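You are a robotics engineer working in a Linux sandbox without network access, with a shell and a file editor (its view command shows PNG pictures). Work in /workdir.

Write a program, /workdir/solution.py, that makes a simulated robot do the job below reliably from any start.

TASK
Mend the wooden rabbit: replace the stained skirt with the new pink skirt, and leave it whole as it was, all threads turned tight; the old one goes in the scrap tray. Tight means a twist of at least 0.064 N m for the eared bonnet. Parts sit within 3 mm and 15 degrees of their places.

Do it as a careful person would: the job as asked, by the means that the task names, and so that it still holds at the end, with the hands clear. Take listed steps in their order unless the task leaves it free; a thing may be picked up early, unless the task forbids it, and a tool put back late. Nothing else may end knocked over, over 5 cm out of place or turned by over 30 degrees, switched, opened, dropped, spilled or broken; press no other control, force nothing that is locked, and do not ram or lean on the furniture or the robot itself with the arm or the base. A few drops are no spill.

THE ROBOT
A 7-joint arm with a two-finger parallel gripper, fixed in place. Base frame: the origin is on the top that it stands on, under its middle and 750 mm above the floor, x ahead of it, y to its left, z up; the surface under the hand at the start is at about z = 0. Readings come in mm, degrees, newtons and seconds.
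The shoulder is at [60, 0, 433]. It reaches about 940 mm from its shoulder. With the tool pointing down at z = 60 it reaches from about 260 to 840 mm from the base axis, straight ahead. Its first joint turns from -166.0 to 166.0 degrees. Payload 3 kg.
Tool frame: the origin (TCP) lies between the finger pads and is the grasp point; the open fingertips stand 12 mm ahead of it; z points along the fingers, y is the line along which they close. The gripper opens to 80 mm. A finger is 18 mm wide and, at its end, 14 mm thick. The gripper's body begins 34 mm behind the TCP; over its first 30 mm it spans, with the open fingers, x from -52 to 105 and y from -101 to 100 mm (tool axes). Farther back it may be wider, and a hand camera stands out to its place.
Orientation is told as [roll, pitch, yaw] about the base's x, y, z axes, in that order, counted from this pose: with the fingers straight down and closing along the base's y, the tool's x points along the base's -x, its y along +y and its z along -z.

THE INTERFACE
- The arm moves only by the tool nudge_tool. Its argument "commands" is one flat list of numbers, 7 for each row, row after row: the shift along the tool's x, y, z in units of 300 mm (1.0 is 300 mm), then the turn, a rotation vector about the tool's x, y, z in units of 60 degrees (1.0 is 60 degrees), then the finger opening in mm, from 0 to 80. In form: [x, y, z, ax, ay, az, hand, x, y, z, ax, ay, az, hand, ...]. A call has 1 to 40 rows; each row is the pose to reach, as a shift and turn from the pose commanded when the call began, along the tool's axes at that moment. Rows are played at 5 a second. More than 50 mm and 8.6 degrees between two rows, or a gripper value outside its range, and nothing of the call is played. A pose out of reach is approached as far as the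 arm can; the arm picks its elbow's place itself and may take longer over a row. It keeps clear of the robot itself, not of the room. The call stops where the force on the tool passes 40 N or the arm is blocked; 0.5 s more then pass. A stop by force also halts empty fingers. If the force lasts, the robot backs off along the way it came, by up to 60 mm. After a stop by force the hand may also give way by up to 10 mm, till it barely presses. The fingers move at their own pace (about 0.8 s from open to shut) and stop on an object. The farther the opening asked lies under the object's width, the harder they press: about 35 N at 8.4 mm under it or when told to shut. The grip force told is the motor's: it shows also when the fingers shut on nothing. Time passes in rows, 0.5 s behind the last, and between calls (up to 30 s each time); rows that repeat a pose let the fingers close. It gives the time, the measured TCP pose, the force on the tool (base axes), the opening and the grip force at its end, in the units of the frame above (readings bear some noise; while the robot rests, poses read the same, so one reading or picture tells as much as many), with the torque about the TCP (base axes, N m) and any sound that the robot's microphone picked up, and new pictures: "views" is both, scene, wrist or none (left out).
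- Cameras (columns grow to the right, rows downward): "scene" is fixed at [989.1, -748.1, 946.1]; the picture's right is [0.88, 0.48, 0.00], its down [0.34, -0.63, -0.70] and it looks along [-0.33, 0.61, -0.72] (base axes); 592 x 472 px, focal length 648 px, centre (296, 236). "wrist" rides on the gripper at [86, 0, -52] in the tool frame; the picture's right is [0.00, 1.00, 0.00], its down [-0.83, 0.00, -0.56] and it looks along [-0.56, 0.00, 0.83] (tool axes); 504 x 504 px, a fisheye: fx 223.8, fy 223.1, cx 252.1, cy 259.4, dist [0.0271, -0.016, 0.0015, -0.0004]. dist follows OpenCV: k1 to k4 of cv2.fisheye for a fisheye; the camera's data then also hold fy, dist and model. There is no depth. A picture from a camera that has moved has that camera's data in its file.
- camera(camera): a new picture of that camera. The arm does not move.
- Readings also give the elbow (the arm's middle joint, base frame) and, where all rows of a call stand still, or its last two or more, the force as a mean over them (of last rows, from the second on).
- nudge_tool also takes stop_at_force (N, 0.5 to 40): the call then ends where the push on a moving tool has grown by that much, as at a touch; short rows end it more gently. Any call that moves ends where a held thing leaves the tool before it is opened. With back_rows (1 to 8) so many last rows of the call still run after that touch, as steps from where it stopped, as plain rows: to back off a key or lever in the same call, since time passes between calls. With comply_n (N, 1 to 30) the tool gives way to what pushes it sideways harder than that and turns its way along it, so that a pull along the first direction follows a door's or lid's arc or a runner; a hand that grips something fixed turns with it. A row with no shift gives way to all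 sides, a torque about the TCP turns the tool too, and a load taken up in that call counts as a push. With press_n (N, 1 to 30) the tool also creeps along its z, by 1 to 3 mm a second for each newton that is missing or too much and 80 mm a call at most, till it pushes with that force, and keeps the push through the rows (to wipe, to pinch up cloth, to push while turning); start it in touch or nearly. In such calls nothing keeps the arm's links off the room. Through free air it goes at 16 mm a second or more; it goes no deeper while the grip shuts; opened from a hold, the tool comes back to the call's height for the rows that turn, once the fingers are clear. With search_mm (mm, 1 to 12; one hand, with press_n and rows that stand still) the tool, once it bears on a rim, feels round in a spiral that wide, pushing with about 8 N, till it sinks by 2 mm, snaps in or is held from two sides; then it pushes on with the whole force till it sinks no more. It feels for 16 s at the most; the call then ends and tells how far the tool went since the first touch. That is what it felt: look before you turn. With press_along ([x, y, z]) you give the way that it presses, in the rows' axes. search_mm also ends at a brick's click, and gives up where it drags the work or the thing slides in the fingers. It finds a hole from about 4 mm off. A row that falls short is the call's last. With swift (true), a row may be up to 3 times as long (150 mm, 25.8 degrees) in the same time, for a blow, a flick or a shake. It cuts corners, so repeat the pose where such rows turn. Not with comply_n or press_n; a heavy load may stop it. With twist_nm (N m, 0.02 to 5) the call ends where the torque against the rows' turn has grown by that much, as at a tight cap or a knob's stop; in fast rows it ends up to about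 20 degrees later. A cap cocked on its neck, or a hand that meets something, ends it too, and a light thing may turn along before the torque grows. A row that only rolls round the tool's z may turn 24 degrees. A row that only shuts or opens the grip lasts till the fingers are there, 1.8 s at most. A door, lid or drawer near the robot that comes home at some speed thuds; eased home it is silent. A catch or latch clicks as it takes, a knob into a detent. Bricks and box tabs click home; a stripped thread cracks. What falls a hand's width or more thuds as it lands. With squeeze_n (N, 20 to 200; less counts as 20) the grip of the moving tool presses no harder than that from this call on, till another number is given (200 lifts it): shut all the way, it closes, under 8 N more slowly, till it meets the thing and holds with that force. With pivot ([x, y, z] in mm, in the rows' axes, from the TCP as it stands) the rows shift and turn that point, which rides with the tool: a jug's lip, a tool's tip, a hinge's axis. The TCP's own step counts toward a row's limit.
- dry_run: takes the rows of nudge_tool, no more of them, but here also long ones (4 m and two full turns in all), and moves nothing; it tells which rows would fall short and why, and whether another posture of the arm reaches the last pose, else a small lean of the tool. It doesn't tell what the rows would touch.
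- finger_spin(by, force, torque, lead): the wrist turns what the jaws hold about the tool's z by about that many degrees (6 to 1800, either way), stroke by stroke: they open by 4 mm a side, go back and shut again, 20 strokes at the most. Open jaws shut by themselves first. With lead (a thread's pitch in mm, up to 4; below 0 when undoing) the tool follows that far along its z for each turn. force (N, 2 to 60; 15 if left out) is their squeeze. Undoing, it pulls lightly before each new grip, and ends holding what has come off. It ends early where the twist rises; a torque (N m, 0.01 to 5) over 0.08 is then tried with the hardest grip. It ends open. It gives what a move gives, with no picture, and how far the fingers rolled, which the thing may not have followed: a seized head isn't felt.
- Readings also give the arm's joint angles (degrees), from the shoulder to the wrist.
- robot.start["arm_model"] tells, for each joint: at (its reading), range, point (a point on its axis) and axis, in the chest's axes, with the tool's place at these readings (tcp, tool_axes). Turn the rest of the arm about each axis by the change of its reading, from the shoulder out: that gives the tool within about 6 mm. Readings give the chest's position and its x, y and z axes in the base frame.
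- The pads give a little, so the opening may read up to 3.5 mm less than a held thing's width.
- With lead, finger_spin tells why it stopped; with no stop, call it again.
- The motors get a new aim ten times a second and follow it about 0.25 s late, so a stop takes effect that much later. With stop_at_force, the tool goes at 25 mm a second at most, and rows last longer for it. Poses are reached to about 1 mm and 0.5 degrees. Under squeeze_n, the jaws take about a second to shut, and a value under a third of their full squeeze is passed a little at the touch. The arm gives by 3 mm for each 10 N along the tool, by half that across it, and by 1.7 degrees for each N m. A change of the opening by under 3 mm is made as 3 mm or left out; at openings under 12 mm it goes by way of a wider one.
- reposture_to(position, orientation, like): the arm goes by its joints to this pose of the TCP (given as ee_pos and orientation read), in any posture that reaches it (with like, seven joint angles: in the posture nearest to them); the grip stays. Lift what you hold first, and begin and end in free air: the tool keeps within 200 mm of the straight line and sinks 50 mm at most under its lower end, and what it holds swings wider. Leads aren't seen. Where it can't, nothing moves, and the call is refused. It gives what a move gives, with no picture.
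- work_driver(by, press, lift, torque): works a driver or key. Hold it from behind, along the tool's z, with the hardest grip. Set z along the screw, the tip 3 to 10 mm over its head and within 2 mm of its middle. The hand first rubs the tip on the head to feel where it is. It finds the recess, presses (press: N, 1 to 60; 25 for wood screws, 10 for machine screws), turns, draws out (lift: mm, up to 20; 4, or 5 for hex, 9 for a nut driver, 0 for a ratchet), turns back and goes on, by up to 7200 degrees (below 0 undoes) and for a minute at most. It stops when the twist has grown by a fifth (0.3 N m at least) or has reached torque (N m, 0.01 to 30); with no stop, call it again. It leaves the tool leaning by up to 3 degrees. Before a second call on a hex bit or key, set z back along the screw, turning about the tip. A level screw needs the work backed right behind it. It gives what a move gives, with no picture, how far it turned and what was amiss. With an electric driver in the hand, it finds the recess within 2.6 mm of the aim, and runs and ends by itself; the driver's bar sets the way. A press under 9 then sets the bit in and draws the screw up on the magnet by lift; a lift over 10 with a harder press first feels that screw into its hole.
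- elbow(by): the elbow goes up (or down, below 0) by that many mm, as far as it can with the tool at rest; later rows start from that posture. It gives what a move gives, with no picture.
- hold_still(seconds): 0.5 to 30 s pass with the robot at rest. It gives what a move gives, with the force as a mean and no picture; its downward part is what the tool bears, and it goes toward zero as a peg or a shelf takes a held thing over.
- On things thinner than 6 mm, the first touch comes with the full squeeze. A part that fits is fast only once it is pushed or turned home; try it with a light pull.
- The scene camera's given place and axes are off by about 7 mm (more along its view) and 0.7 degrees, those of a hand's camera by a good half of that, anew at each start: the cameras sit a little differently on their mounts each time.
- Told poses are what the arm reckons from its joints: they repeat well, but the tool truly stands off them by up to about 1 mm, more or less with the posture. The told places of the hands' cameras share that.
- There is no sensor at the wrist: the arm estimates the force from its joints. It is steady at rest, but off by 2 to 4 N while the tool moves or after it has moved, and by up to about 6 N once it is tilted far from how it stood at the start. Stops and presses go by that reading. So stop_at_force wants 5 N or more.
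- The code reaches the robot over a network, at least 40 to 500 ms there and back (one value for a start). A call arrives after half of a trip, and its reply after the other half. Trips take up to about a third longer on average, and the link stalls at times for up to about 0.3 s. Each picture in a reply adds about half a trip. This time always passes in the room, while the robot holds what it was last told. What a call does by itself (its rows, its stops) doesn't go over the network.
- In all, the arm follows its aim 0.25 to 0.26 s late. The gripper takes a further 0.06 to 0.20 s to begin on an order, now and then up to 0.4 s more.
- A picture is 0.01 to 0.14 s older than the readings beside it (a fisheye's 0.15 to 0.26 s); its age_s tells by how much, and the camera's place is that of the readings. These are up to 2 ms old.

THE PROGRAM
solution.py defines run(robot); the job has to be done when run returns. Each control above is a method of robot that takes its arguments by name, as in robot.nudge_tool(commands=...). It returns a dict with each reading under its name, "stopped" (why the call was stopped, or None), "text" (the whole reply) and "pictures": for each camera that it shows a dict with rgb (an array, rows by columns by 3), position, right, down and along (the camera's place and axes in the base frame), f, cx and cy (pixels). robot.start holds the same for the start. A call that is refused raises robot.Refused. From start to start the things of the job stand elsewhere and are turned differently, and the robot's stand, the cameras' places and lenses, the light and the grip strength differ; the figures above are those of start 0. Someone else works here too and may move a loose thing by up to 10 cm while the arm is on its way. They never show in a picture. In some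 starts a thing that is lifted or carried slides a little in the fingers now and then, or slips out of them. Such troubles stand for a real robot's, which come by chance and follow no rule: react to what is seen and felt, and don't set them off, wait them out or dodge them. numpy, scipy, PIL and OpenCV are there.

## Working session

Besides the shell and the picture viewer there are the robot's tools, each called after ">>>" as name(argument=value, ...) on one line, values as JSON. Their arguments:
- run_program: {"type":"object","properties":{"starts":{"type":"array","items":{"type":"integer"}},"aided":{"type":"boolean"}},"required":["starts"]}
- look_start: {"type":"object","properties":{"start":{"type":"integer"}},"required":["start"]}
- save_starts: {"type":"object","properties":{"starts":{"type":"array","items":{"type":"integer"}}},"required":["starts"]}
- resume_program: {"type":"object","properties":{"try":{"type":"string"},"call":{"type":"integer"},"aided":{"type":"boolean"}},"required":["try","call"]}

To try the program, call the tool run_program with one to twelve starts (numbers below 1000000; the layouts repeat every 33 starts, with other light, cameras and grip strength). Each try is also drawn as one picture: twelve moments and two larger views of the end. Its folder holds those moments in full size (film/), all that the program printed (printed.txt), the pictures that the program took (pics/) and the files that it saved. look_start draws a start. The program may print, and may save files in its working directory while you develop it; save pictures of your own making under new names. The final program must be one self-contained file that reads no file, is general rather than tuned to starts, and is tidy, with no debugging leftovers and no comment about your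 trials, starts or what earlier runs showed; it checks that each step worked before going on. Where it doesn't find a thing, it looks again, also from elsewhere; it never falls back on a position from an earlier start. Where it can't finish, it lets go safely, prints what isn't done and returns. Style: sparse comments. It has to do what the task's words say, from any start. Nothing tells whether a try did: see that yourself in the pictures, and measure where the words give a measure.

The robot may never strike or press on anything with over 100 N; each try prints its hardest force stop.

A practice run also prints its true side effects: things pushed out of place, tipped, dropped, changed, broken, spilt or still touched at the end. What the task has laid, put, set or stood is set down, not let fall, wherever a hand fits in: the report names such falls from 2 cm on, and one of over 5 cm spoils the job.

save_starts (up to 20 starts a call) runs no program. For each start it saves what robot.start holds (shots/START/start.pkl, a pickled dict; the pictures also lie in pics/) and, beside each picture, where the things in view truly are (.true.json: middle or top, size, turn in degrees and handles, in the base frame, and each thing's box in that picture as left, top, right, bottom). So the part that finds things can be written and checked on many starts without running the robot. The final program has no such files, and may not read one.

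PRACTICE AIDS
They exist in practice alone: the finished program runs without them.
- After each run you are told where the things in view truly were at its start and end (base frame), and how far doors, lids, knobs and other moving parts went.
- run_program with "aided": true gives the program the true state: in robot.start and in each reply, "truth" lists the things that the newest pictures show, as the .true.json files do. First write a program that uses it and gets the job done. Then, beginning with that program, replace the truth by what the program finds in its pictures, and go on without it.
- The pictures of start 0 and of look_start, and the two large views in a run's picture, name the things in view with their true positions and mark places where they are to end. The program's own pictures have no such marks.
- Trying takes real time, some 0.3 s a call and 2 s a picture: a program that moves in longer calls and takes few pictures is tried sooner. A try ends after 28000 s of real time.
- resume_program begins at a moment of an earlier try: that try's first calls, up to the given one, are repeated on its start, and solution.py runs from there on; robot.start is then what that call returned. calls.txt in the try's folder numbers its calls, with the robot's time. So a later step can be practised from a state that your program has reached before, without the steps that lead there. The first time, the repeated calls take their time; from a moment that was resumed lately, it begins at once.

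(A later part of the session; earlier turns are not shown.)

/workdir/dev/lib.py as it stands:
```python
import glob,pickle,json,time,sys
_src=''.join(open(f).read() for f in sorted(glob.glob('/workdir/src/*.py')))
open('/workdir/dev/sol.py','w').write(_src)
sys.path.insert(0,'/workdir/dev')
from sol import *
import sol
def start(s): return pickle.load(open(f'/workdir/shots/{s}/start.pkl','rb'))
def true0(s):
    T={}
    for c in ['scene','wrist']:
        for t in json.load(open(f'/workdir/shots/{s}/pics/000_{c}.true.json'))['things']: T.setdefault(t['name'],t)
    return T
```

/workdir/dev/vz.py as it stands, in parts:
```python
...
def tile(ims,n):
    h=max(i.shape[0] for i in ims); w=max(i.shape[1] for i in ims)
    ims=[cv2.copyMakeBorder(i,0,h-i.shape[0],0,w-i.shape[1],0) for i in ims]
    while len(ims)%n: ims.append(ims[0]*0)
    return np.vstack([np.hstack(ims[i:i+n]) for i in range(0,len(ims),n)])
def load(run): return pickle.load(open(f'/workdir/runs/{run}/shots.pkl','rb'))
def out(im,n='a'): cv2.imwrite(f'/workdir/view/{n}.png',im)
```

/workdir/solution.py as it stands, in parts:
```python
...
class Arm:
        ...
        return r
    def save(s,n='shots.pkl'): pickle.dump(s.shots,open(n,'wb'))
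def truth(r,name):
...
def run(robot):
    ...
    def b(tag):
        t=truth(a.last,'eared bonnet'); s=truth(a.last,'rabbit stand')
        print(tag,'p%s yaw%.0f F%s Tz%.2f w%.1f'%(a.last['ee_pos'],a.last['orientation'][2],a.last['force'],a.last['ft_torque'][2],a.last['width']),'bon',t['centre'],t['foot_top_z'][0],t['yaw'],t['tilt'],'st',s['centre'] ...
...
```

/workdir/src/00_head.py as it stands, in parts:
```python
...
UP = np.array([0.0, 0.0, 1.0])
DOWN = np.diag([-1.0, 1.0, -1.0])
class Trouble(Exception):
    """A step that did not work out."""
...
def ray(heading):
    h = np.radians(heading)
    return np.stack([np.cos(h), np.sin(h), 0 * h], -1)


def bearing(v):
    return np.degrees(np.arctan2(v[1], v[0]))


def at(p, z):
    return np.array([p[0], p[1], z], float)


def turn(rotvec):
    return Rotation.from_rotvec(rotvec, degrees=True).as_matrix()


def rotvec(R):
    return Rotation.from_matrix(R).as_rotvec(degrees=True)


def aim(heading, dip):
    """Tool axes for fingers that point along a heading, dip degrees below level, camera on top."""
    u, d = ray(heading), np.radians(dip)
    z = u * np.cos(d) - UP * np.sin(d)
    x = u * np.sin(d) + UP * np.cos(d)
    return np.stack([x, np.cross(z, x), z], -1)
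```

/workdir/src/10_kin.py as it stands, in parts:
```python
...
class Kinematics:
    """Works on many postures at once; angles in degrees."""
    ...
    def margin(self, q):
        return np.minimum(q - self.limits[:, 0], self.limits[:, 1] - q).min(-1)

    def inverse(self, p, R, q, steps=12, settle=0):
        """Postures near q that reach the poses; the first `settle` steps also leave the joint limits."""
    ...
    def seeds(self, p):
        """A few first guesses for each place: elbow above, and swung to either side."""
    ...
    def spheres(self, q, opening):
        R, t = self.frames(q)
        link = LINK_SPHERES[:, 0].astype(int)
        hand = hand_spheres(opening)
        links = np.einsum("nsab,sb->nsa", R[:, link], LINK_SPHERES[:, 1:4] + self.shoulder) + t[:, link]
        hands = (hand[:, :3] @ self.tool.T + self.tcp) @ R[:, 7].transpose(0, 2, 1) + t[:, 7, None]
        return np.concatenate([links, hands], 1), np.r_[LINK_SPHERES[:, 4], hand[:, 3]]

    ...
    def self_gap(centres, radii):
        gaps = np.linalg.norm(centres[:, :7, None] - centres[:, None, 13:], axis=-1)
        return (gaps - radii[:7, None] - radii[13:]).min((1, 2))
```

View /workdir/view/a.png

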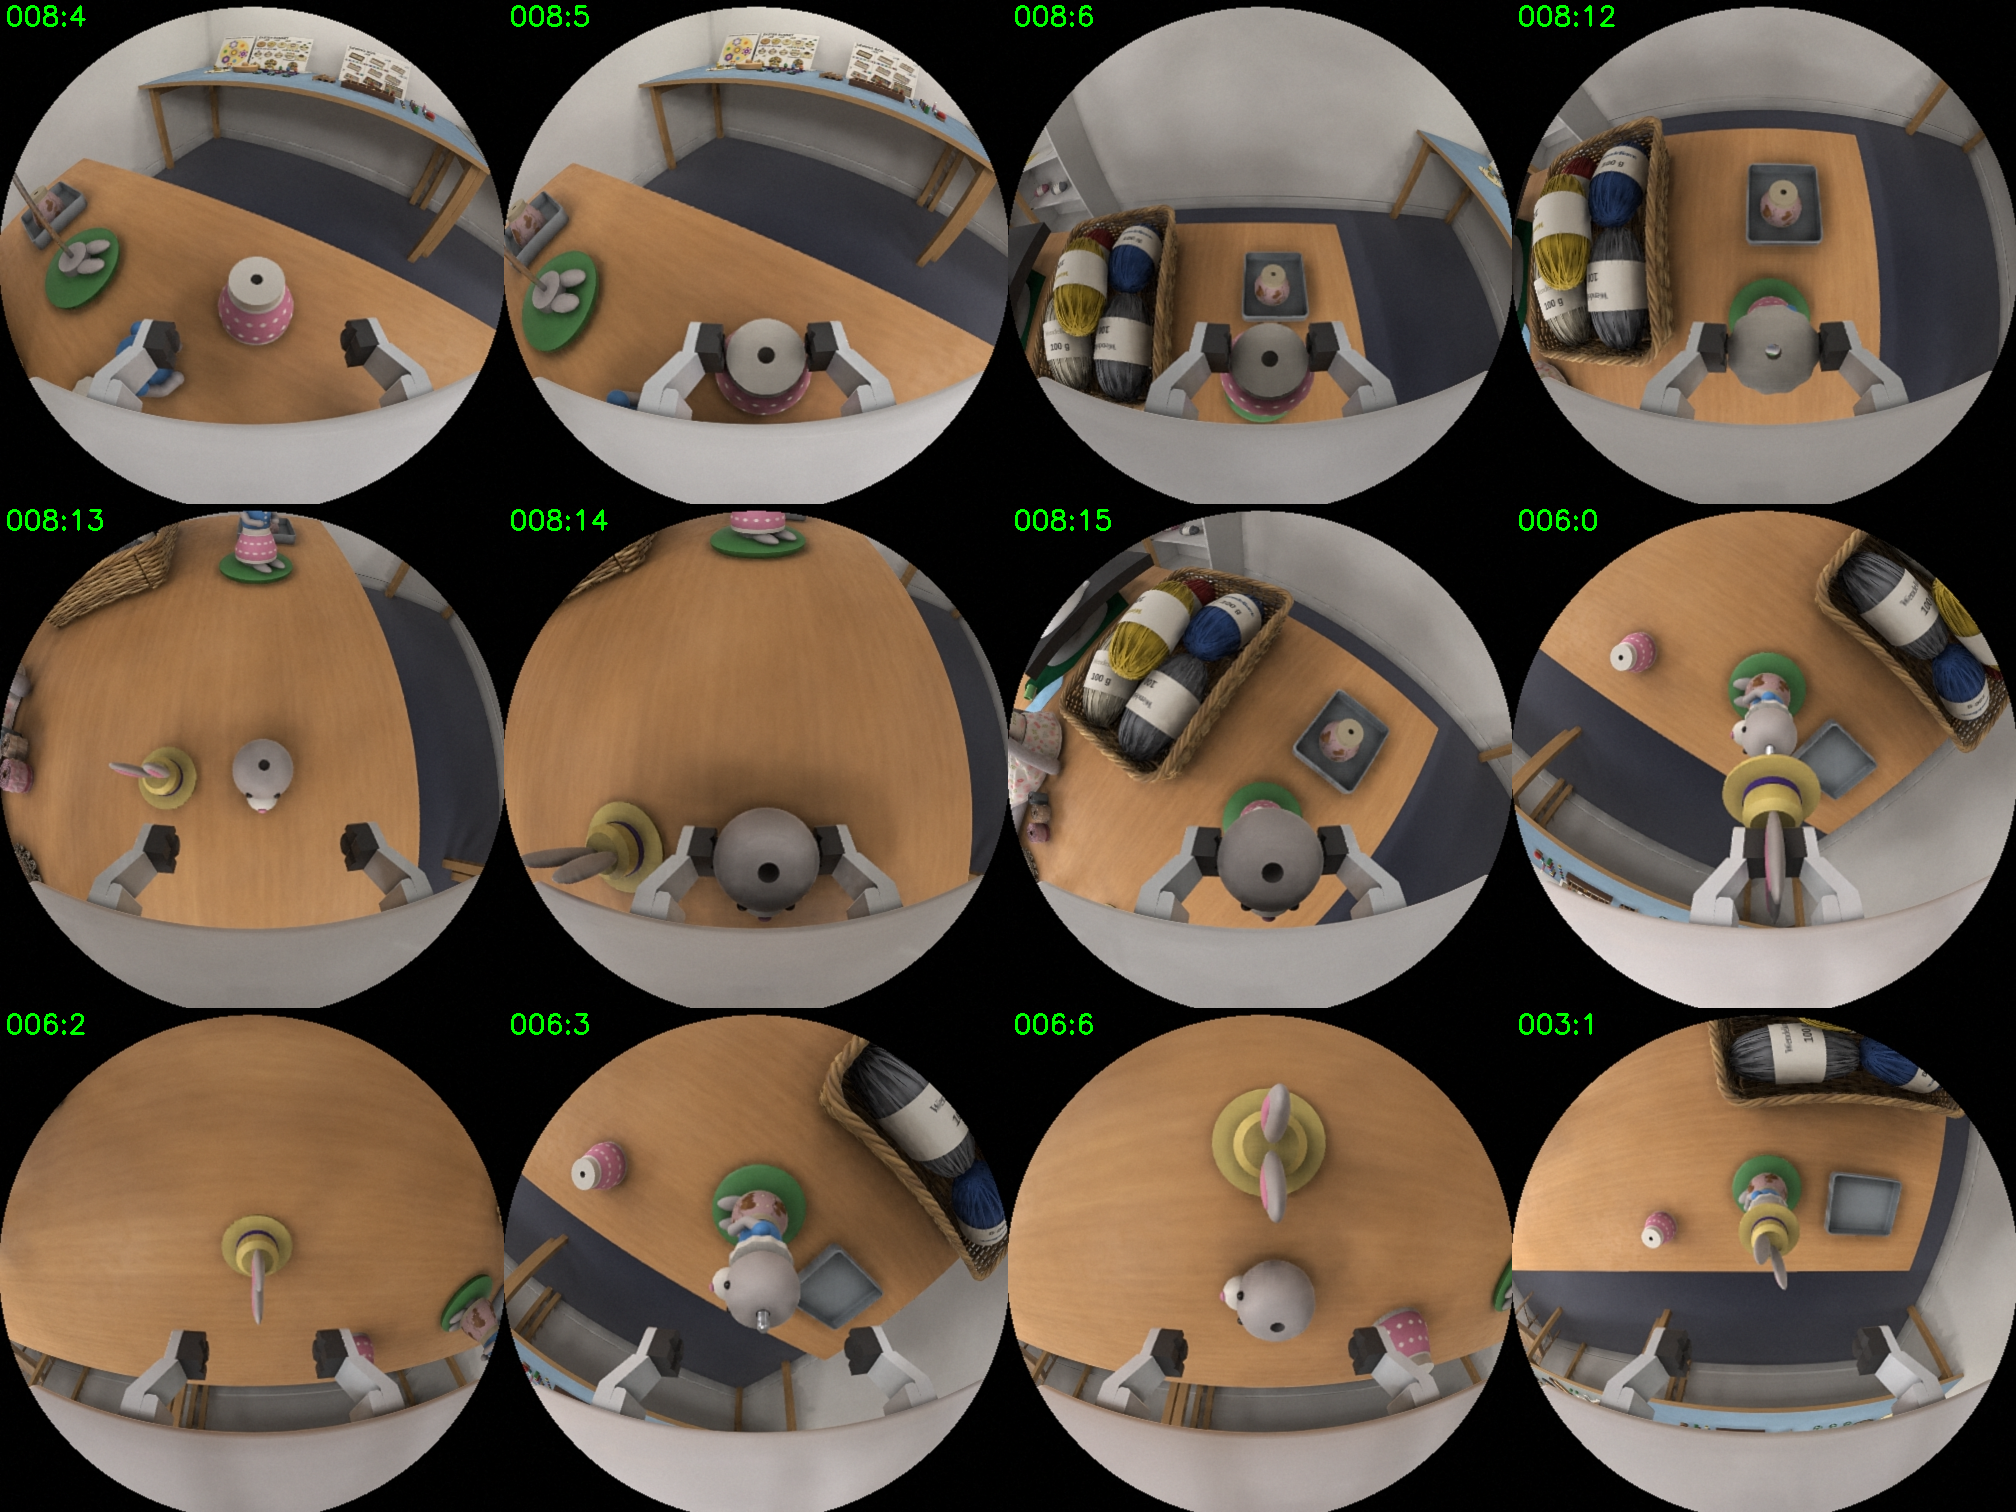

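```bash
cd /workdir; grep -n -i "reposture" runs/*/calls.txt | head -5; sed -n 1,12p runs/003_start0/calls.txt | cut -c1-250; cat shots/0/pics/000_wrist.json; python - <<'E'
import pickle,numpy as np
s=pickle.load(open('/workdir/shots/0/start.pkl','rb'))
print(s['text'][:1500]); print({k:v for k,v in s.items() if k not in('pictures','text','arm_model')})
for i in range(0,33,3):
    s=pickle.load(open(f'/workdir/shots/{i}/start.pkl','rb')); w=s['pictures']['wrist']
    print(i,{k:w[k] for k in ['f','fy','cx','cy','dist']},w['rgb'].shape,np.median(w['rgb'][450:480,200:300].reshape(-1,3),0), s['pictures']['scene']['rgb'].shape,s['pictures']['scene']['f'],[k for k in s['pictures']['scene'] if k not in w or k=='dist'])
E
```

```text
runs/003_start0/calls.txt:4:4 7.3 s reposture_to
runs/006_start0/calls.txt:59:59 140.2 s reposture_to
runs/007_start0/calls.txt:59:59 140.4 s reposture_to
runs/008_start0/calls.txt:59:59 140.4 s reposture_to
runs/009_start0/calls.txt:59:59 140.4 s reposture_to
1 1.8 s nudge_tool
2 3.2 s nudge_tool
3 5.0 s nudge_tool
4 7.3 s reposture_to
5 7.4 s camera
6 9.0 s nudge_tool
7 10.3 s nudge_tool
8 12.0 s nudge_tool
9 14.0 s nudge_tool
10 15.2 s nudge_tool
11 17.8 s nudge_tool
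12 19.8 s nudge_tool
{"position": [395.0, -63.6, 354.6], "right": [-0.0, 1.0, -0.0017], "down": [0.8275, 0.001, 0.5615], "along": [0.5615, -0.0015, -0.8275], "f": 223.8, "cx": 252.1, "cy": 259.4, "fy": 223.1, "dist": [0.0271, -0.016, 0.0015, -0.0004], "model": "fisheye", "age_s": 0.155}time: 0.0
ee_pos: [481.3, -63.3, 302.2]
orientation: [0.0, 0.0, 0.0]
force: [0.0, 0.0, 0.0]
ft_torque: [0.0, 0.0, 0.0]
width: 79.9
finger_force: 0.0
joint angles: [16.1, -9.6, -25.3, 150.0, -6.5, 38.8, -3.8]
elbow: [90.1, -27.9, 757.0]
chest position: [-0.0, 0.0, 433.0]
chest axes: [[1.0, -0.0002, 0.0], [0.0002, 1.0, 0.0], [0.0, 0.0, 1.0]]
{'stopped': None, 'time': 0.0, 'ee_pos': [481.3, -63.3, 302.2], 'orientation': [0.0, 0.0, 0.0], 'force': [0.0, 0.0, 0.0], 'ft_torque': [0.0, 0.0, 0.0], 'width': 79.9, 'finger_force': 0.0, 'joint angles': [16.1, -9.6, -25.3, 150.0, -6.5, 38.8, -3.8], 'elbow': [90.1, -27.9, 757.0], 'chest position': [-0.0, 0.0, 433.0], 'chest axes': [[1.0, -0.0002, 0.0], [0.0002, 1.0, 0.0], [0.0, 0.0, 1.0]]}
0 {'f': 223.8, 'fy': 223.1, 'cx': 252.1, 'cy': 259.4, 'dist': array([ 0.0271, -0.016 ,  0.0015, -0.0004])} (504, 504, 3) [170. 163. 161.] (472, 592, 3) 648.4 []
3 {'f': 223.8, 'fy': 223.1, 'cx': 252.1, 'cy': 259.4, 'dist': array([ 0.0271, -0.016 ,  0.0015, -0.0004])} (504, 504, 3) [149. 144. 146.] (472, 592, 3) 610.8 []
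6 {'f': 223.8, 'fy': 223.1, 'cx': 252.1, 'cy': 259.4, 'dist': array([ 0.0271, -0.016 ,  0.0015, -0.0004])} (504, 504, 3) [143. 136. 136.] (472, 592, 3) 648.4 []
9 {'f': 223.8, 'fy': 223.1, 'cx': 252.1, 'cy': 259.4, 'dist': array([ 0.0271, -0.016 ,  0.0015, -0.0004])} (504, 504, 3) [153. 145. 144.] (472, 592, 3) 632.7 []
12 {'f': 223.8, 'fy': 223.1, 'cx': 252.1, 'cy': 259.4, 'dist': array([ 0.0271, -0.016 ,  0.0015, -0.0004])} (504, 504, 3) [143. 173. 203.] (472, 592, 3) 648.4 []
15 {'f': 223.8, 'fy': 223.1, 'cx': 252.1, 'cy': 259.4, 'dist': array([ 0.0271, -0.016 ,  0.0015, -0.0004])} (504, 504, 3) [166. 159. 161.] (472, 592, 3) 648.4 []
18 {'f': 223.8, 'fy': 223.1, 'cx': 252.1, 'cy': 259.4, 'dist': array([ 0.0271, -0.016 ,  0.0015, -0.0004])} (504, 504, 3) [191. 189. 189.] (472, 592, 3) 648.4 []
21 {'f': 223.8, 'fy': 223.1, 'cx': 252.1, 'cy': 259.4, 'dist': array([ 0.0271, -0.016 ,  0.0015, -0.0004])} (504, 504, 3) [206. 195. 192.] (472, 592, 3) 517.2 []
24 {'f': 223.8, 'fy': 223.1, 'cx': 252.1, 'cy': 259.4, 'dist': array([ 0.0271, -0.016 ,  0.0015, -0.0004])} (504, 504, 3) [160. 163. 170.] (472, 592, 3) 648.4 []
27 {'f': 223.8, 'fy': 223.1, 'cx': 252.1, 'cy': 259.4, 'dist': array([ 0.0271, -0.016 ,  0.0015, -0.0004])} (504, 504, 3) [140. 137. 139.] (472, 592, 3) 519.1 []
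30 {'f': 223.8, 'fy': 223.1, 'cx': 252.1, 'cy': 259.4, 'dist': array([ 0.0271, -0.016 ,  0.0015, -0.0004])} (504, 504, 3) [175. 168. 165.] (472, 592, 3) 648.4 []
```

```bash
cd /workdir; cat > dev/m1.py <<'E'
import sys; sys.path.insert(0,'/workdir/dev')
from lib import *
from vz import *
ims=[]
for s in range(33):
    im=start(s)['pictures']['wrist']['rgb'][:,:,::-1].copy(); cv2.putText(im,str(s),(5,35),0,1.3,(0,255,0),2); ims.append(cv2.resize(im,(280,280),interpolation=cv2.INTER_AREA))
out(tile(ims,7))
E
python dev/m1.py
```

```text
(no output)
```

View /workdir/view/a.png

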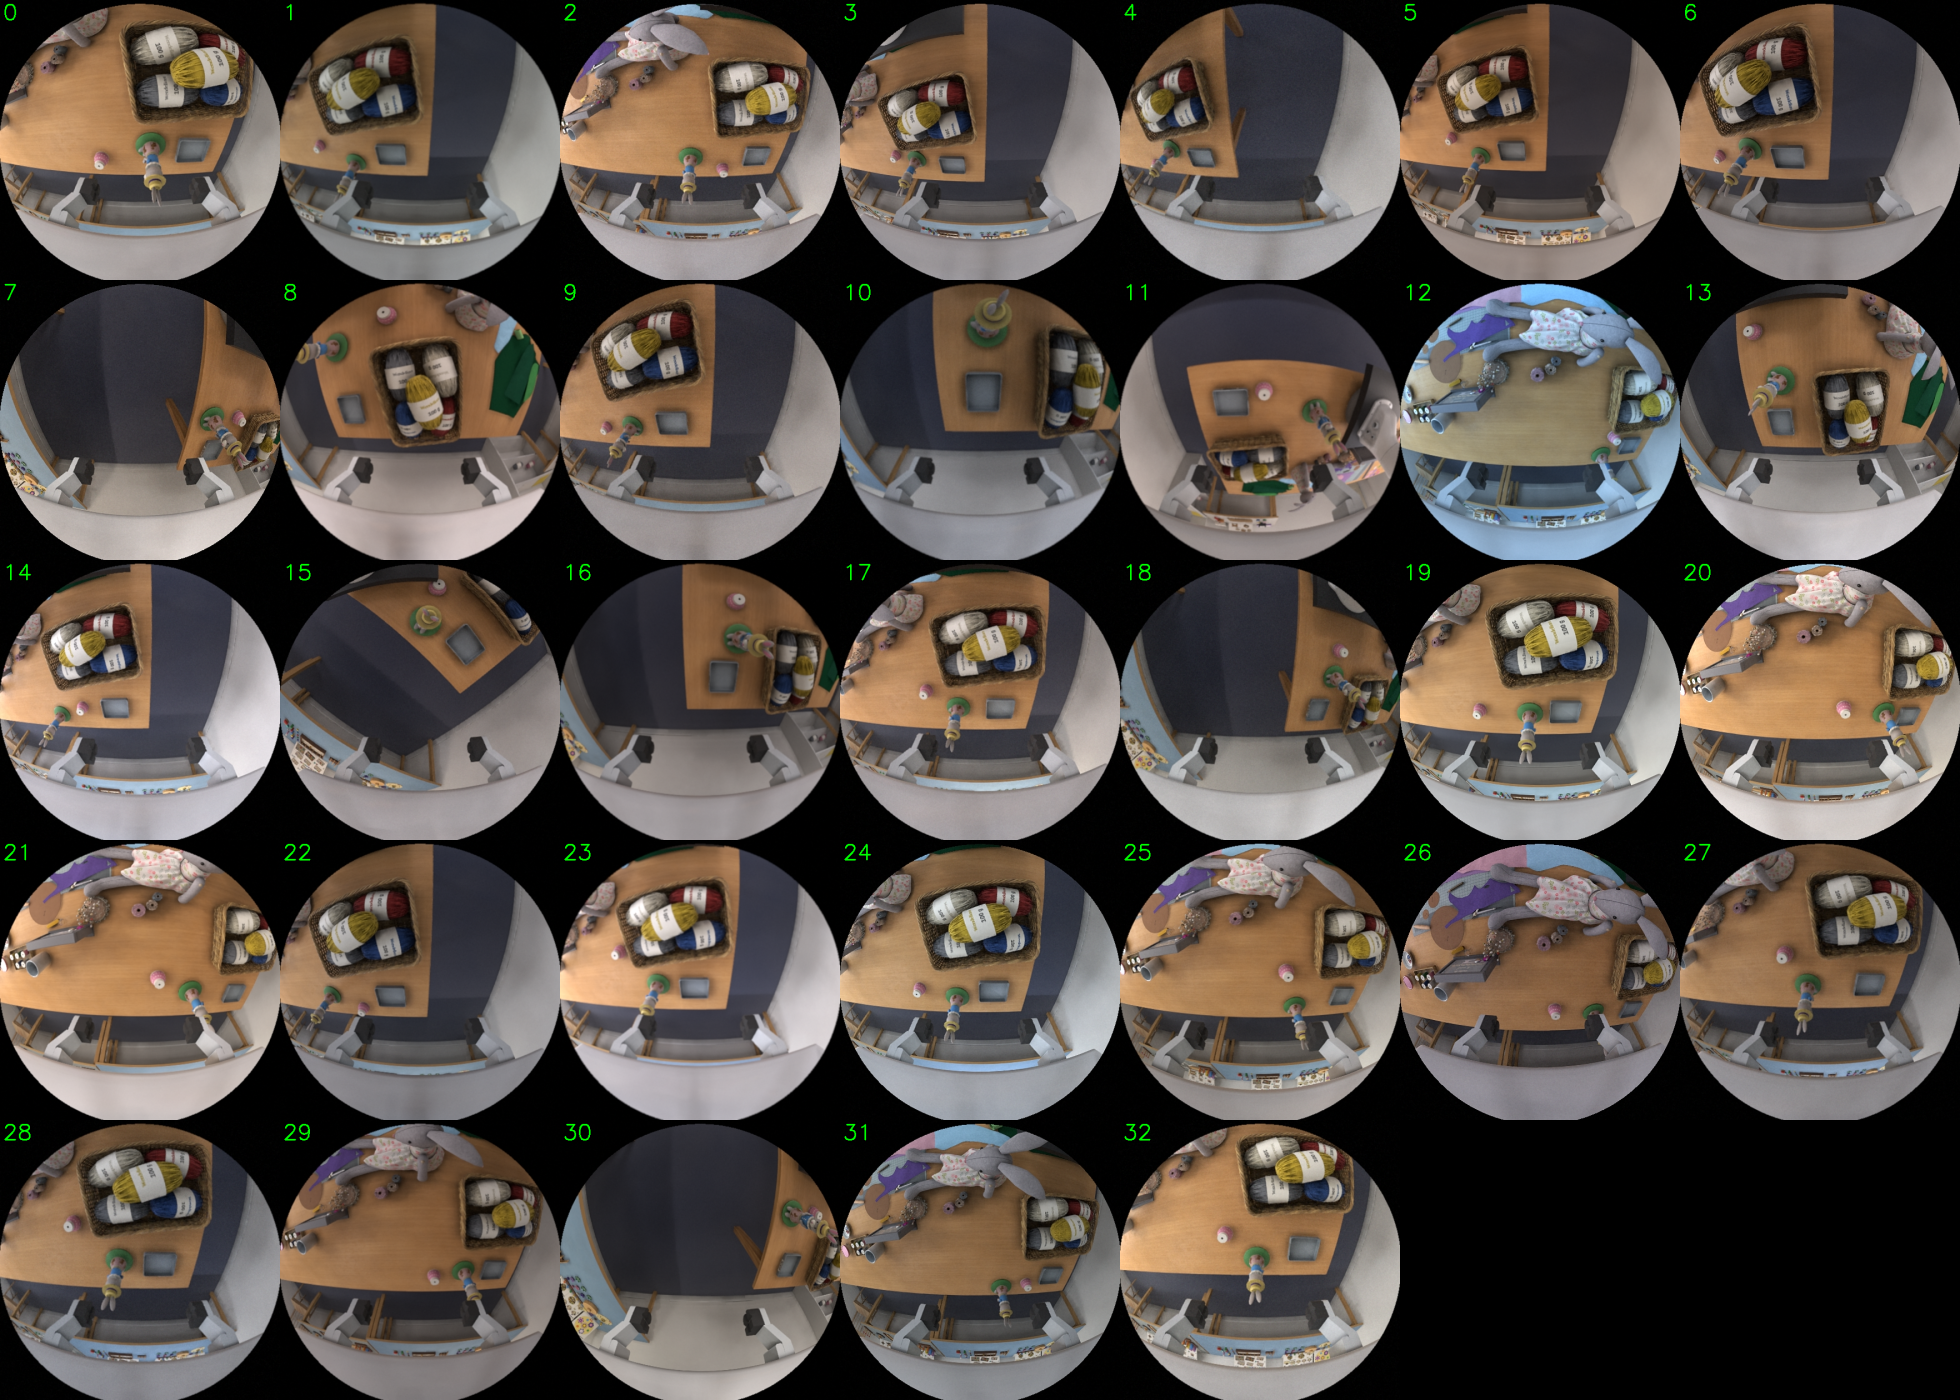

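```bash
cd /workdir; cat > src/20_arm.py <<'E'


# ---------------------------------------------------------------- moving the arm

class Slip(Trouble):
    """The held part has left the fingers."""


class Arm:
    """Keeps the commanded pose (p, R) apart from the measured one (tcp, tool)."""

    def __init__(self, robot):
        self.robot, self.kin = robot, Kinematics(robot.start)
        self.opening, self.mount = 80, np.zeros(6)
        self.read(robot.start)
        self.sync()

    def read(self, reply):
        self.reply, self.width = reply, reply["width"]
        self.q, self.tcp = np.array(reply["joint angles"]), np.array(reply["ee_pos"], float)
        self.tool = Rotation.from_euler("xyz", reply["orientation"], degrees=True).as_matrix() @ DOWN
        self.force = np.array(reply.get("mean force", reply["force"]))

    def sync(self):
        self.p, self.R = self.tcp, self.tool

    def rows(self, poses):
        rows = [[*self.R.T @ (p - self.p) / 300, *rotvec(self.R.T @ R) / 60, self.opening] for p, R in poses]
        return np.ravel(rows).tolist()

    def follow(self, poses, **options):
        """Plays the poses; tells whether a touch ended them."""
        for i in range(0, len(poses), 40):
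            chunk = poses[i:i + 40]
            self.read(self.robot.nudge_tool(commands=self.rows(chunk), **options))
            stopped = self.reply["stopped"]
            if not stopped and "out of reach" not in self.reply["text"]:
                self.p, self.R = chunk[-1]
                continue
            self.sync()
            if stopped and "left the tool" in stopped:
                raise Slip("the part slipped out of the fingers")
            if stopped and "stop_at_force" in options:
                return True
            raise Trouble(stopped or "a pose was out of reach")
        return False

    def line(self, p, R, step, angle, pivot=np.zeros(3)):
        """Poses up to (p, R) along which the pivot, given in the tool's axes, moves straight."""
        begin, spin = self.p + self.R @ pivot, rotvec(R @ self.R.T)
        shift = p + R @ pivot - begin
        count = int(np.ceil(max(np.linalg.norm(shift) / step, np.linalg.norm(spin) / angle, 1)))
        turns = [turn(spin * i / count) @ self.R for i in range(1, count + 1)]
        return [(begin + shift * i / count - Q @ pivot, Q) for i, Q in enumerate(turns, 1)]

    def move(self, p, R=None, step=30, **options):
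        return self.follow(self.line(p, self.R if R is None else R, step, 7), **options)

    def feel(self, p, step=5, force=6):
        return self.move(p, step=step, stop_at_force=force)

    def fingers(self, opening, squeeze=200):
        self.opening = opening
        self.follow([(self.p, self.R)], squeeze_n=squeeze)

    def reposture(self, q, p, R):
        orientation = Rotation.from_matrix(R @ DOWN).as_euler("xyz", degrees=True)
        self.read(self.robot.reposture_to(position=p.tolist(), orientation=orientation.tolist(), like=q.tolist()))
        self.sync()
        if self.reply["stopped"]:
            raise (Slip if "left the tool" in self.reply["stopped"] else Trouble)(self.reply["stopped"])

    def look(self):
        self.read(self.robot.hold_still(seconds=0.5))
        return View(self.robot.camera(camera="wrist")["pictures"]["wrist"], self.mount, self.width)
E
cat > dev/collect.py <<'E'

import pickle,time
def run(robot):
    arm=Arm(robot); kin=arm.kin
    T={}
    def note(r):
        for t in r.get('truth') or []: T[t['name']]=t
    note(robot.start)
    shots=[dict(tag='start',p=arm.tcp,R=arm.tool,q=arm.q,width=arm.width,pictures=robot.start['pictures'],truth=robot.start.get('truth'))]
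    def snap(tag,twice=False):
        if twice:
            r=robot.camera(camera='wrist'); shots.append(dict(tag=tag+'_early',p=arm.tcp,R=arm.tool,q=arm.q,width=arm.width,pictures=r['pictures'],truth=r.get('truth')))
        p0=arm.tcp
        arm.read(robot.hold_still(seconds=0.5))
        r=robot.camera(camera='wrist'); note(r)
        print(tag,'t',arm.reply['time'],'drift',np.round(arm.tcp-p0,1),'q',arm.q)
        shots.append(dict(tag=tag,p=arm.tcp,R=arm.tool,q=arm.q,width=arm.width,pictures=r['pictures'],truth=r.get('truth')))
    c=at(T['rabbit stand']['centre'],0)
    CAM=np.array([86,0,-52.])
    def solve(p,R,floor):
        q=np.vstack([kin.seeds(p[None])[0],arm.q])
        q,ok=kin.inverse(p,R,q,steps=10,settle=25)
        C,r=kin.spheres(q,80)
        low=(C[:,8:,2]-r[8:]).min(1)
        mast=(np.linalg.norm(C[:,4:,:2]-[-185,165],axis=-1)-r[4:]).min(1)-25
        ok&=(kin.margin(q)>6)&(kin.self_gap(C,r)>15)&(low>floor)&(mast>30)
        if not ok.any(): return None
        cost=np.abs(q-arm.q).max(1)-2*np.minimum(kin.margin(q),25)+1e4*~ok
        return q[cost.argmin()]
    def go(tag,p,R,floor=290,**k):
        q=solve(p,R,floor)
        if q is None: print(tag,'no ik'); return False
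        path=np.linspace(arm.q,q,15); C,r=kin.spheres(path,80)
        t0=arm.reply['time']; dq=np.abs(q-arm.q).max()
        try: arm.reposture(q,p,R)
        except robot.Refused as e: print(tag,'refused',e); return False
        print(tag,'dq',round(dq),'dt',round(arm.reply['time']-t0,1),'qerr',np.abs(q-arm.q).max().round(1),'perr',np.round(arm.tcp-p,1),np.round(rotvec(arm.tool@R.T),2),'low',(C[:,8:,2]-r[8:]).min().round(),'self',kin.self_gap(C,r).min().round())
        snap(tag,**k); return True
    b=bearing(c-kin.shoulder)
    for i,az in enumerate([60,100,140,180,220,260,300]):
        R=aim(b+az,90); go('ring%d'%az,c+220*ray(b+az)+400*UP-R@CAM,R,twice=i==1)
    for az in [0,120,240]:
        R=aim(b+az,90); go('over%d'%az,c+100*ray(b+az)+400*UP-R@CAM,R)
    for az in [90,270,40,320]:
        R=aim(b+az,50); go('dip%d'%az,c-60*ray(b+az)+430*UP-R@CAM,R)
    pickle.dump(shots,open('shots.pkl','wb'))
E
cat src/00_head.py src/10_kin.py src/20_arm.py dev/collect.py > solution.py
```

```text
(no output)
```

>>> run_program(starts=[12,30], aided=true)

```text
start 12: the program ran to its end; ended at 76 s after 43 calls; force stops 0; side effects: none; picture: runs/013_start12/film.png
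truly, at the start (base frame, mm): rabbit stand middle [716.0, -28.0, 86.0], turned 85.0 degrees; pink skirt middle [596.0, -4.0, 25.0], turned 35.0 degrees; blue bodice middle [720.0, -29.0, 91.0], turned 85.0 degrees; ruff collar middle [716.0, -28.0, 115.0], turned 85.0 degrees; wooden rabbit head middle [720.0, -29.0, 140.0], turned 85.0 degrees; eared bonnet middle [716.0, -28.0, 194.0], turned 85.0 degrees; stained skirt middle [716.0, -28.0, 47.0], turned 85.0 degrees; scrap tray top [660.0, 125.0, 4.0], turned 90.0 degrees; doll ear middle [269.0, -163.0, 224.0], turned to 0.1 degrees (shut -60.0, open 60.0); doll ear middle [195.0, -161.0, 224.0], turned to 0.1 degrees (shut -60.0, open 60.0); felt rabbit doll middle [230.0, -211.0, 106.0], turned -90.0 degrees; far doll arm middle [297.0, -209.0, 67.0], turned to 0.0 degrees (shut -40.0, open 170.0); pink ribbon roll middle [351.0, -336.0, 19.0], turned -90.0 degrees; lace roll middle [335.0, -299.0, 18.0], turned -90.0 degrees; grey ribbon roll middle [310.0, -285.0, 20.0], turned -90.0 degrees; doll skirt middle [227.0, -235.0, 50.0], its own corners [[177.0, -216.0, 6.0], [168.0, -348.0, 36.0], [268.0, -344.0, 33.0], [278.0, -169.0, 11.0]], 49% lying open
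truly, at the end (base frame, mm): rabbit stand middle [716.0, -28.0, 86.0], turned 85.0 degrees; pink skirt middle [596.0, -4.0, 25.0], turned 35.0 degrees; blue bodice middle [720.0, -29.0, 91.0], turned 85.0 degrees; ruff collar middle [716.0, -28.0, 115.0], turned 85.0 degrees; wooden rabbit head middle [720.0, -29.0, 140.0], turned 85.0 degrees; eared bonnet middle [716.0, -28.0, 194.0], turned 85.0 degrees; stained skirt middle [716.0, -28.0, 47.0], turned 85.0 degrees; scrap tray top [660.0, 125.0, 4.0], turned 90.0 degrees; scrap tray middle [660.0, 125.0, 11.0], turned 90.0 degrees; ball of yarn middle [448.0, 1.0, 49.0], turned -83.0 degrees; ball of yarn middle [379.0, 67.0, 104.0], turned -70.0 degrees; ball of yarn middle [427.0, 153.0, 55.0], turned 99.0 degrees; wicker basket middle [390.0, 70.0, 43.0], turned -82.0 degrees; ball of yarn middle [337.0, -14.0, 53.0], turned 110.0 degrees; doll ear middle [269.0, -163.0, 224.0], turned to 0.1 degrees (shut -60.0, open 60.0); ball of yarn middle [320.0, 137.0, 48.0], turned -94.0 degrees
truly, parts that move: doll ear turns from -60 (shut) to 60 (open) degrees: 0.1 at the start, 0.1 to 0.1 on the way, 0.1 at the end; doll ear turns from -60 (shut) to 60 (open) degrees: 0.1 at the start, 0.1 to 0.1 on the way, 0.1 at the end; far doll arm turns from -40 (shut) to 170 (open) degrees: 0 at the start, 0 to 0 on the way, 0 at the end; doll ear turns from -60 (shut) to 60 (open) degrees: 0.1 at the start, 0.1 to 0.1 on the way, 0.1 at the end
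ring60 dq 149 dt 4.9 qerr 1.8 perr [-0.1 -0.3 -0.4] [-0.14 -0.03  0.14] low 323.0 self 214.0
ring60 t 6.3 drift [ 0.4  0.5 -0.1] q [-130.3  -73.8   93.4   70.7   73.5   92.1  101.5]
ring100 dq 44 dt 2.8 qerr 0.8 perr [-0.1 -0.1  0.4] [0.09 0.11 0.04] low 334.0 self 356.0
ring100 t 11.1 drift [ 0.2 -0.2  0. ] q [-110.9  -63.9   94.3   96.9   64.4   83.3   57.4]
ring140 dq 43 dt 2.6 qerr 1.7 perr [-0.5  0.5 -0.2] [ 0.08 -0.21 -0.06] low 334.0 self 319.0
ring140 t 15.0 drift [0.2 0.  0.2] q [-98.1 -46.6  93.5 118.2  51.2  68.5  15.3]
ring180 dq 38 dt 2.5 qerr 1.4 perr [0.5 0.3 0.4] [-0.   -0.    0.04] low 334.0 self 279.0
ring180 t 18.9 drift [-0.4  0.  -0.3] q [-98.5 -24.6  92.8 128.1  30.5  54.7 -21.6]
ring220 dq 61 dt 3.0 qerr 2.3 perr [ 0.3 -0.1 -0.6] [-0.12  0.16 -0.16] low 334.0 self 279.0
ring220 t 23.4 drift [0.  0.2 0.1] q [-116.2  -44.6   94.6  118.2   49.1   67.3  -81.1]
ring260 dq 45 dt 2.6 qerr 2.4 perr [ 0.1  0.1 -0.4] [0.12 0.08 0.04] low 334.0 self 317.0
ring260 t 27.4 drift [-0.1  0.1  0.1] q [-134.5  -61.5   96.2   97.2   62.2   81.3 -125.4]
ring300 dq 31 dt 2.5 qerr 2.0 perr [-0.7 -0.2 -0.6] [-0.09 -0.05  0.14] low 334.0 self 356.0
ring300 t 31.2 drift [0.  0.1 0.3] q [-148.4  -71.7   95.9   71.4   70.8   90.2 -156.4]
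over0 dq 111 dt 4.9 qerr 1.6 perr [-0.3 -0.1  0.2] [ 0.    0.1  -0.16] low 334.0 self 301.0
over0 t 37.4 drift [ 0.  -0.1  0.1] q [ -45.8   38.2   54.1   93.8  -33.4   65.7 -160.8]
over120 dq 207 dt 6.8 qerr 2.0 perr [0.1 0.3 0. ] [-0.27  0.08  0.24] low 213.0 self 301.0
over120 t 45.5 drift [-0.1 -0.1 -0.2] q [ 37.2  29.4 -44.7 100.1  23.1  60.3  46.5]
over240 dq 102 dt 4.1 qerr 1.1 perr [-0.2 -0.1 -0.1] [0.14 0.03 0.24] low 291.0 self 306.0
over240 t 51.0 drift [ 0.   0.1 -0.2] q [-20.9  23.2  19.7 100.9  -8.9  57.5 -55.6]
dip90 dq 104 dt 4.2 qerr 1.2 perr [ 0.  -0.2  0.3] [ 0.01  0.15 -0.03] low 266.0 self 307.0
dip90 t 56.6 drift [ 0.  -0.1  0.1] q [  8.2  39.6 -38.7  86.1  58.8  88.8  48.5]
dip270 dq 105 dt 4.1 qerr 0.3 perr [ 0.4 -0.4  0.6] [-0.1  -0.07  0.21] low 272.0 self 307.0
dip270 t 62.1 drift [-0.5  0.1 -0.5] q [ 15.1  33.    0.5  88.2 -39.3  76.8 -56.5]
dip40 dq 132 dt 4.8 qerr 5.2 perr [-0.4 -0.3  0.1] [0.24 0.06 0.04] low 289.0 self 302.0
dip40 t 68.3 drift [0.1 0.1 0. ] q [ -5.    8.2  -6.6 129.1  67.5  32.9  75.2]
dip320 dq 151 dt 5.3 qerr 0.8 perr [ 0.2 -0.3 -0.1] [-0.07 -0.07 -0.06] low 293.0 self 205.0
dip320 t 75.0 drift [ 0.  -0.1 -0.1] q [  7.4   8.2  -1.  129.2 -66.7  31.7 -75.6]

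start 30: the program ran to its end; ended at 24 s after 12 calls; force stops 0; side effects: none; picture: runs/013_start30/film.png
truly, at the start (base frame, mm): rabbit stand middle [298.0, -76.0, 86.0], turned -10.0 degrees; pink skirt middle [271.0, 37.0, 25.0], turned -109.0 degrees; blue bodice middle [297.0, -80.0, 91.0], turned -10.0 degrees; ruff collar middle [298.0, -76.0, 115.0], turned -10.0 degrees; wooden rabbit head middle [297.0, -80.0, 140.0], turned -10.0 degrees; eared bonnet middle [298.0, -76.0, 194.0], turned -10.0 degrees; stained skirt middle [298.0, -76.0, 47.0], turned -10.0 degrees; scrap tray top [525.0, -10.0, 4.0], turned 0.0 degrees
truly, at the end (base frame, mm): rabbit stand middle [298.0, -76.0, 86.0], turned -10.0 degrees; pink skirt middle [271.0, 37.0, 25.0], turned -109.0 degrees; blue bodice middle [297.0, -80.0, 91.0], turned -10.0 degrees; ruff collar middle [298.0, -76.0, 115.0], turned -10.0 degrees; wooden rabbit head middle [297.0, -80.0, 140.0], turned -10.0 degrees; eared bonnet middle [298.0, -76.0, 194.0], turned -10.0 degrees; stained skirt middle [298.0, -76.0, 47.0], turned -10.0 degrees; scrap tray top [525.0, -10.0, 4.0], turned 0.0 degrees; ball of yarn middle [401.0, 202.0, 49.0], turned -173.0 degrees; ball of yarn middle [467.0, 270.0, 104.0], turned -160.0 degrees; scrap tray middle [525.0, -10.0, 11.0], turned 0.0 degrees; ball of yarn middle [386.0, 313.0, 53.0], turned 20.0 degrees; ball of yarn middle [553.0, 223.0, 55.0], turned 9.0 degrees; wicker basket middle [470.0, 260.0, 43.0], turned -172.0 degrees
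truly, parts that move: doll ear turns from -60 (shut) to 60 (open) degrees: 0.1 at the start, 0.1 to 0.1 on the way, 0.1 at the end
ring60 dq 124 dt 4.2 qerr 1.7 perr [-0.2  0.3  0.2] [-0.    0.    0.09] low 334.0 self 77.0
ring60 t 5.6 drift [ 0.1 -0.1  0.2] q [  61.5  -57.5  -59.6  158.4  -50.8   70.  -180.6]
ring100 no ik
ring140 no ik
ring180 no ik
ring220 no ik
ring260 no ik
ring300 dq 66 dt 3.4 qerr 0.6 perr [-0.2 -0.3 -0.6] [ 0.27  0.16 -0.21] low 334.0 self 79.0
ring300 t 10.4 drift [0.2 0.2 0.1] q [   4.   -41.2  -44.2  160.5  -33.3   56.7 -114.6]
over0 no ik
over120 no ik
over240 no ik
dip90 dq 118 dt 5.1 qerr 0.7 perr [0.2 0.1 0. ] [-0.07  0.1   0.05] low 178.0 self 34.0
dip90 t 16.9 drift [ 0.  -0.1  0. ] q [  53.2   60.  -115.6  156.    57.4  112.1    3.5]
dip270 dq 100 dt 4.5 qerr 1.1 perr [0.3 0.2 0.6] [ 0.05 -0.18  0.02] low 237.0 self 22.0
dip270 t 22.8 drift [ 0.  -0.1 -0.1] q [ 57.8 -31.7 -35.1 159.6 -42.   85.9 -22.2]
dip40 no ik
dip320 no ik
```

```bash
cd /workdir; cat > dev/m2.py <<'E'
import sys; sys.path.insert(0,'/workdir/dev')
from vz import *
ims=[]
for run in ['013_start12','013_start30']:
  for i,s in enumerate(load(run)):
    if 'early' in s['tag']: continue
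    im=s['pictures']['wrist']['rgb'][:,:,::-1].copy(); cv2.putText(im,s['tag'],(5,25),0,0.9,(0,255,0),2); ims.append(cv2.resize(im,(400,400),interpolation=cv2.INTER_AREA))
    print(s['tag'],np.median(s['pictures']['wrist']['rgb'][450:480,200:300].reshape(-1,3),0))
out(tile(ims,5))
E
python dev/m2.py
```

```text
start [143. 173. 203.]
ring60 [137. 166. 189.]
ring100 [120. 145. 166.]
ring140 [127. 155. 179.]
ring180 [148. 178. 205.]
ring220 [198. 239. 255.]
ring260 [163. 196. 228.]
ring300 [167. 203. 239.]
over0 [151. 185. 215.]
over120 [131. 156. 177.]
over240 [174. 210. 246.]
dip90 [149. 180. 207.]
dip270 [190. 232. 255.]
dip40 [165. 200. 230.]
dip320 [179. 220. 255.]
start [175. 168. 165.]
ring60 [148. 139. 132.]
ring300 [146. 141. 134.]
dip90 [150. 144. 138.]
dip270 [157. 151. 145.]
```

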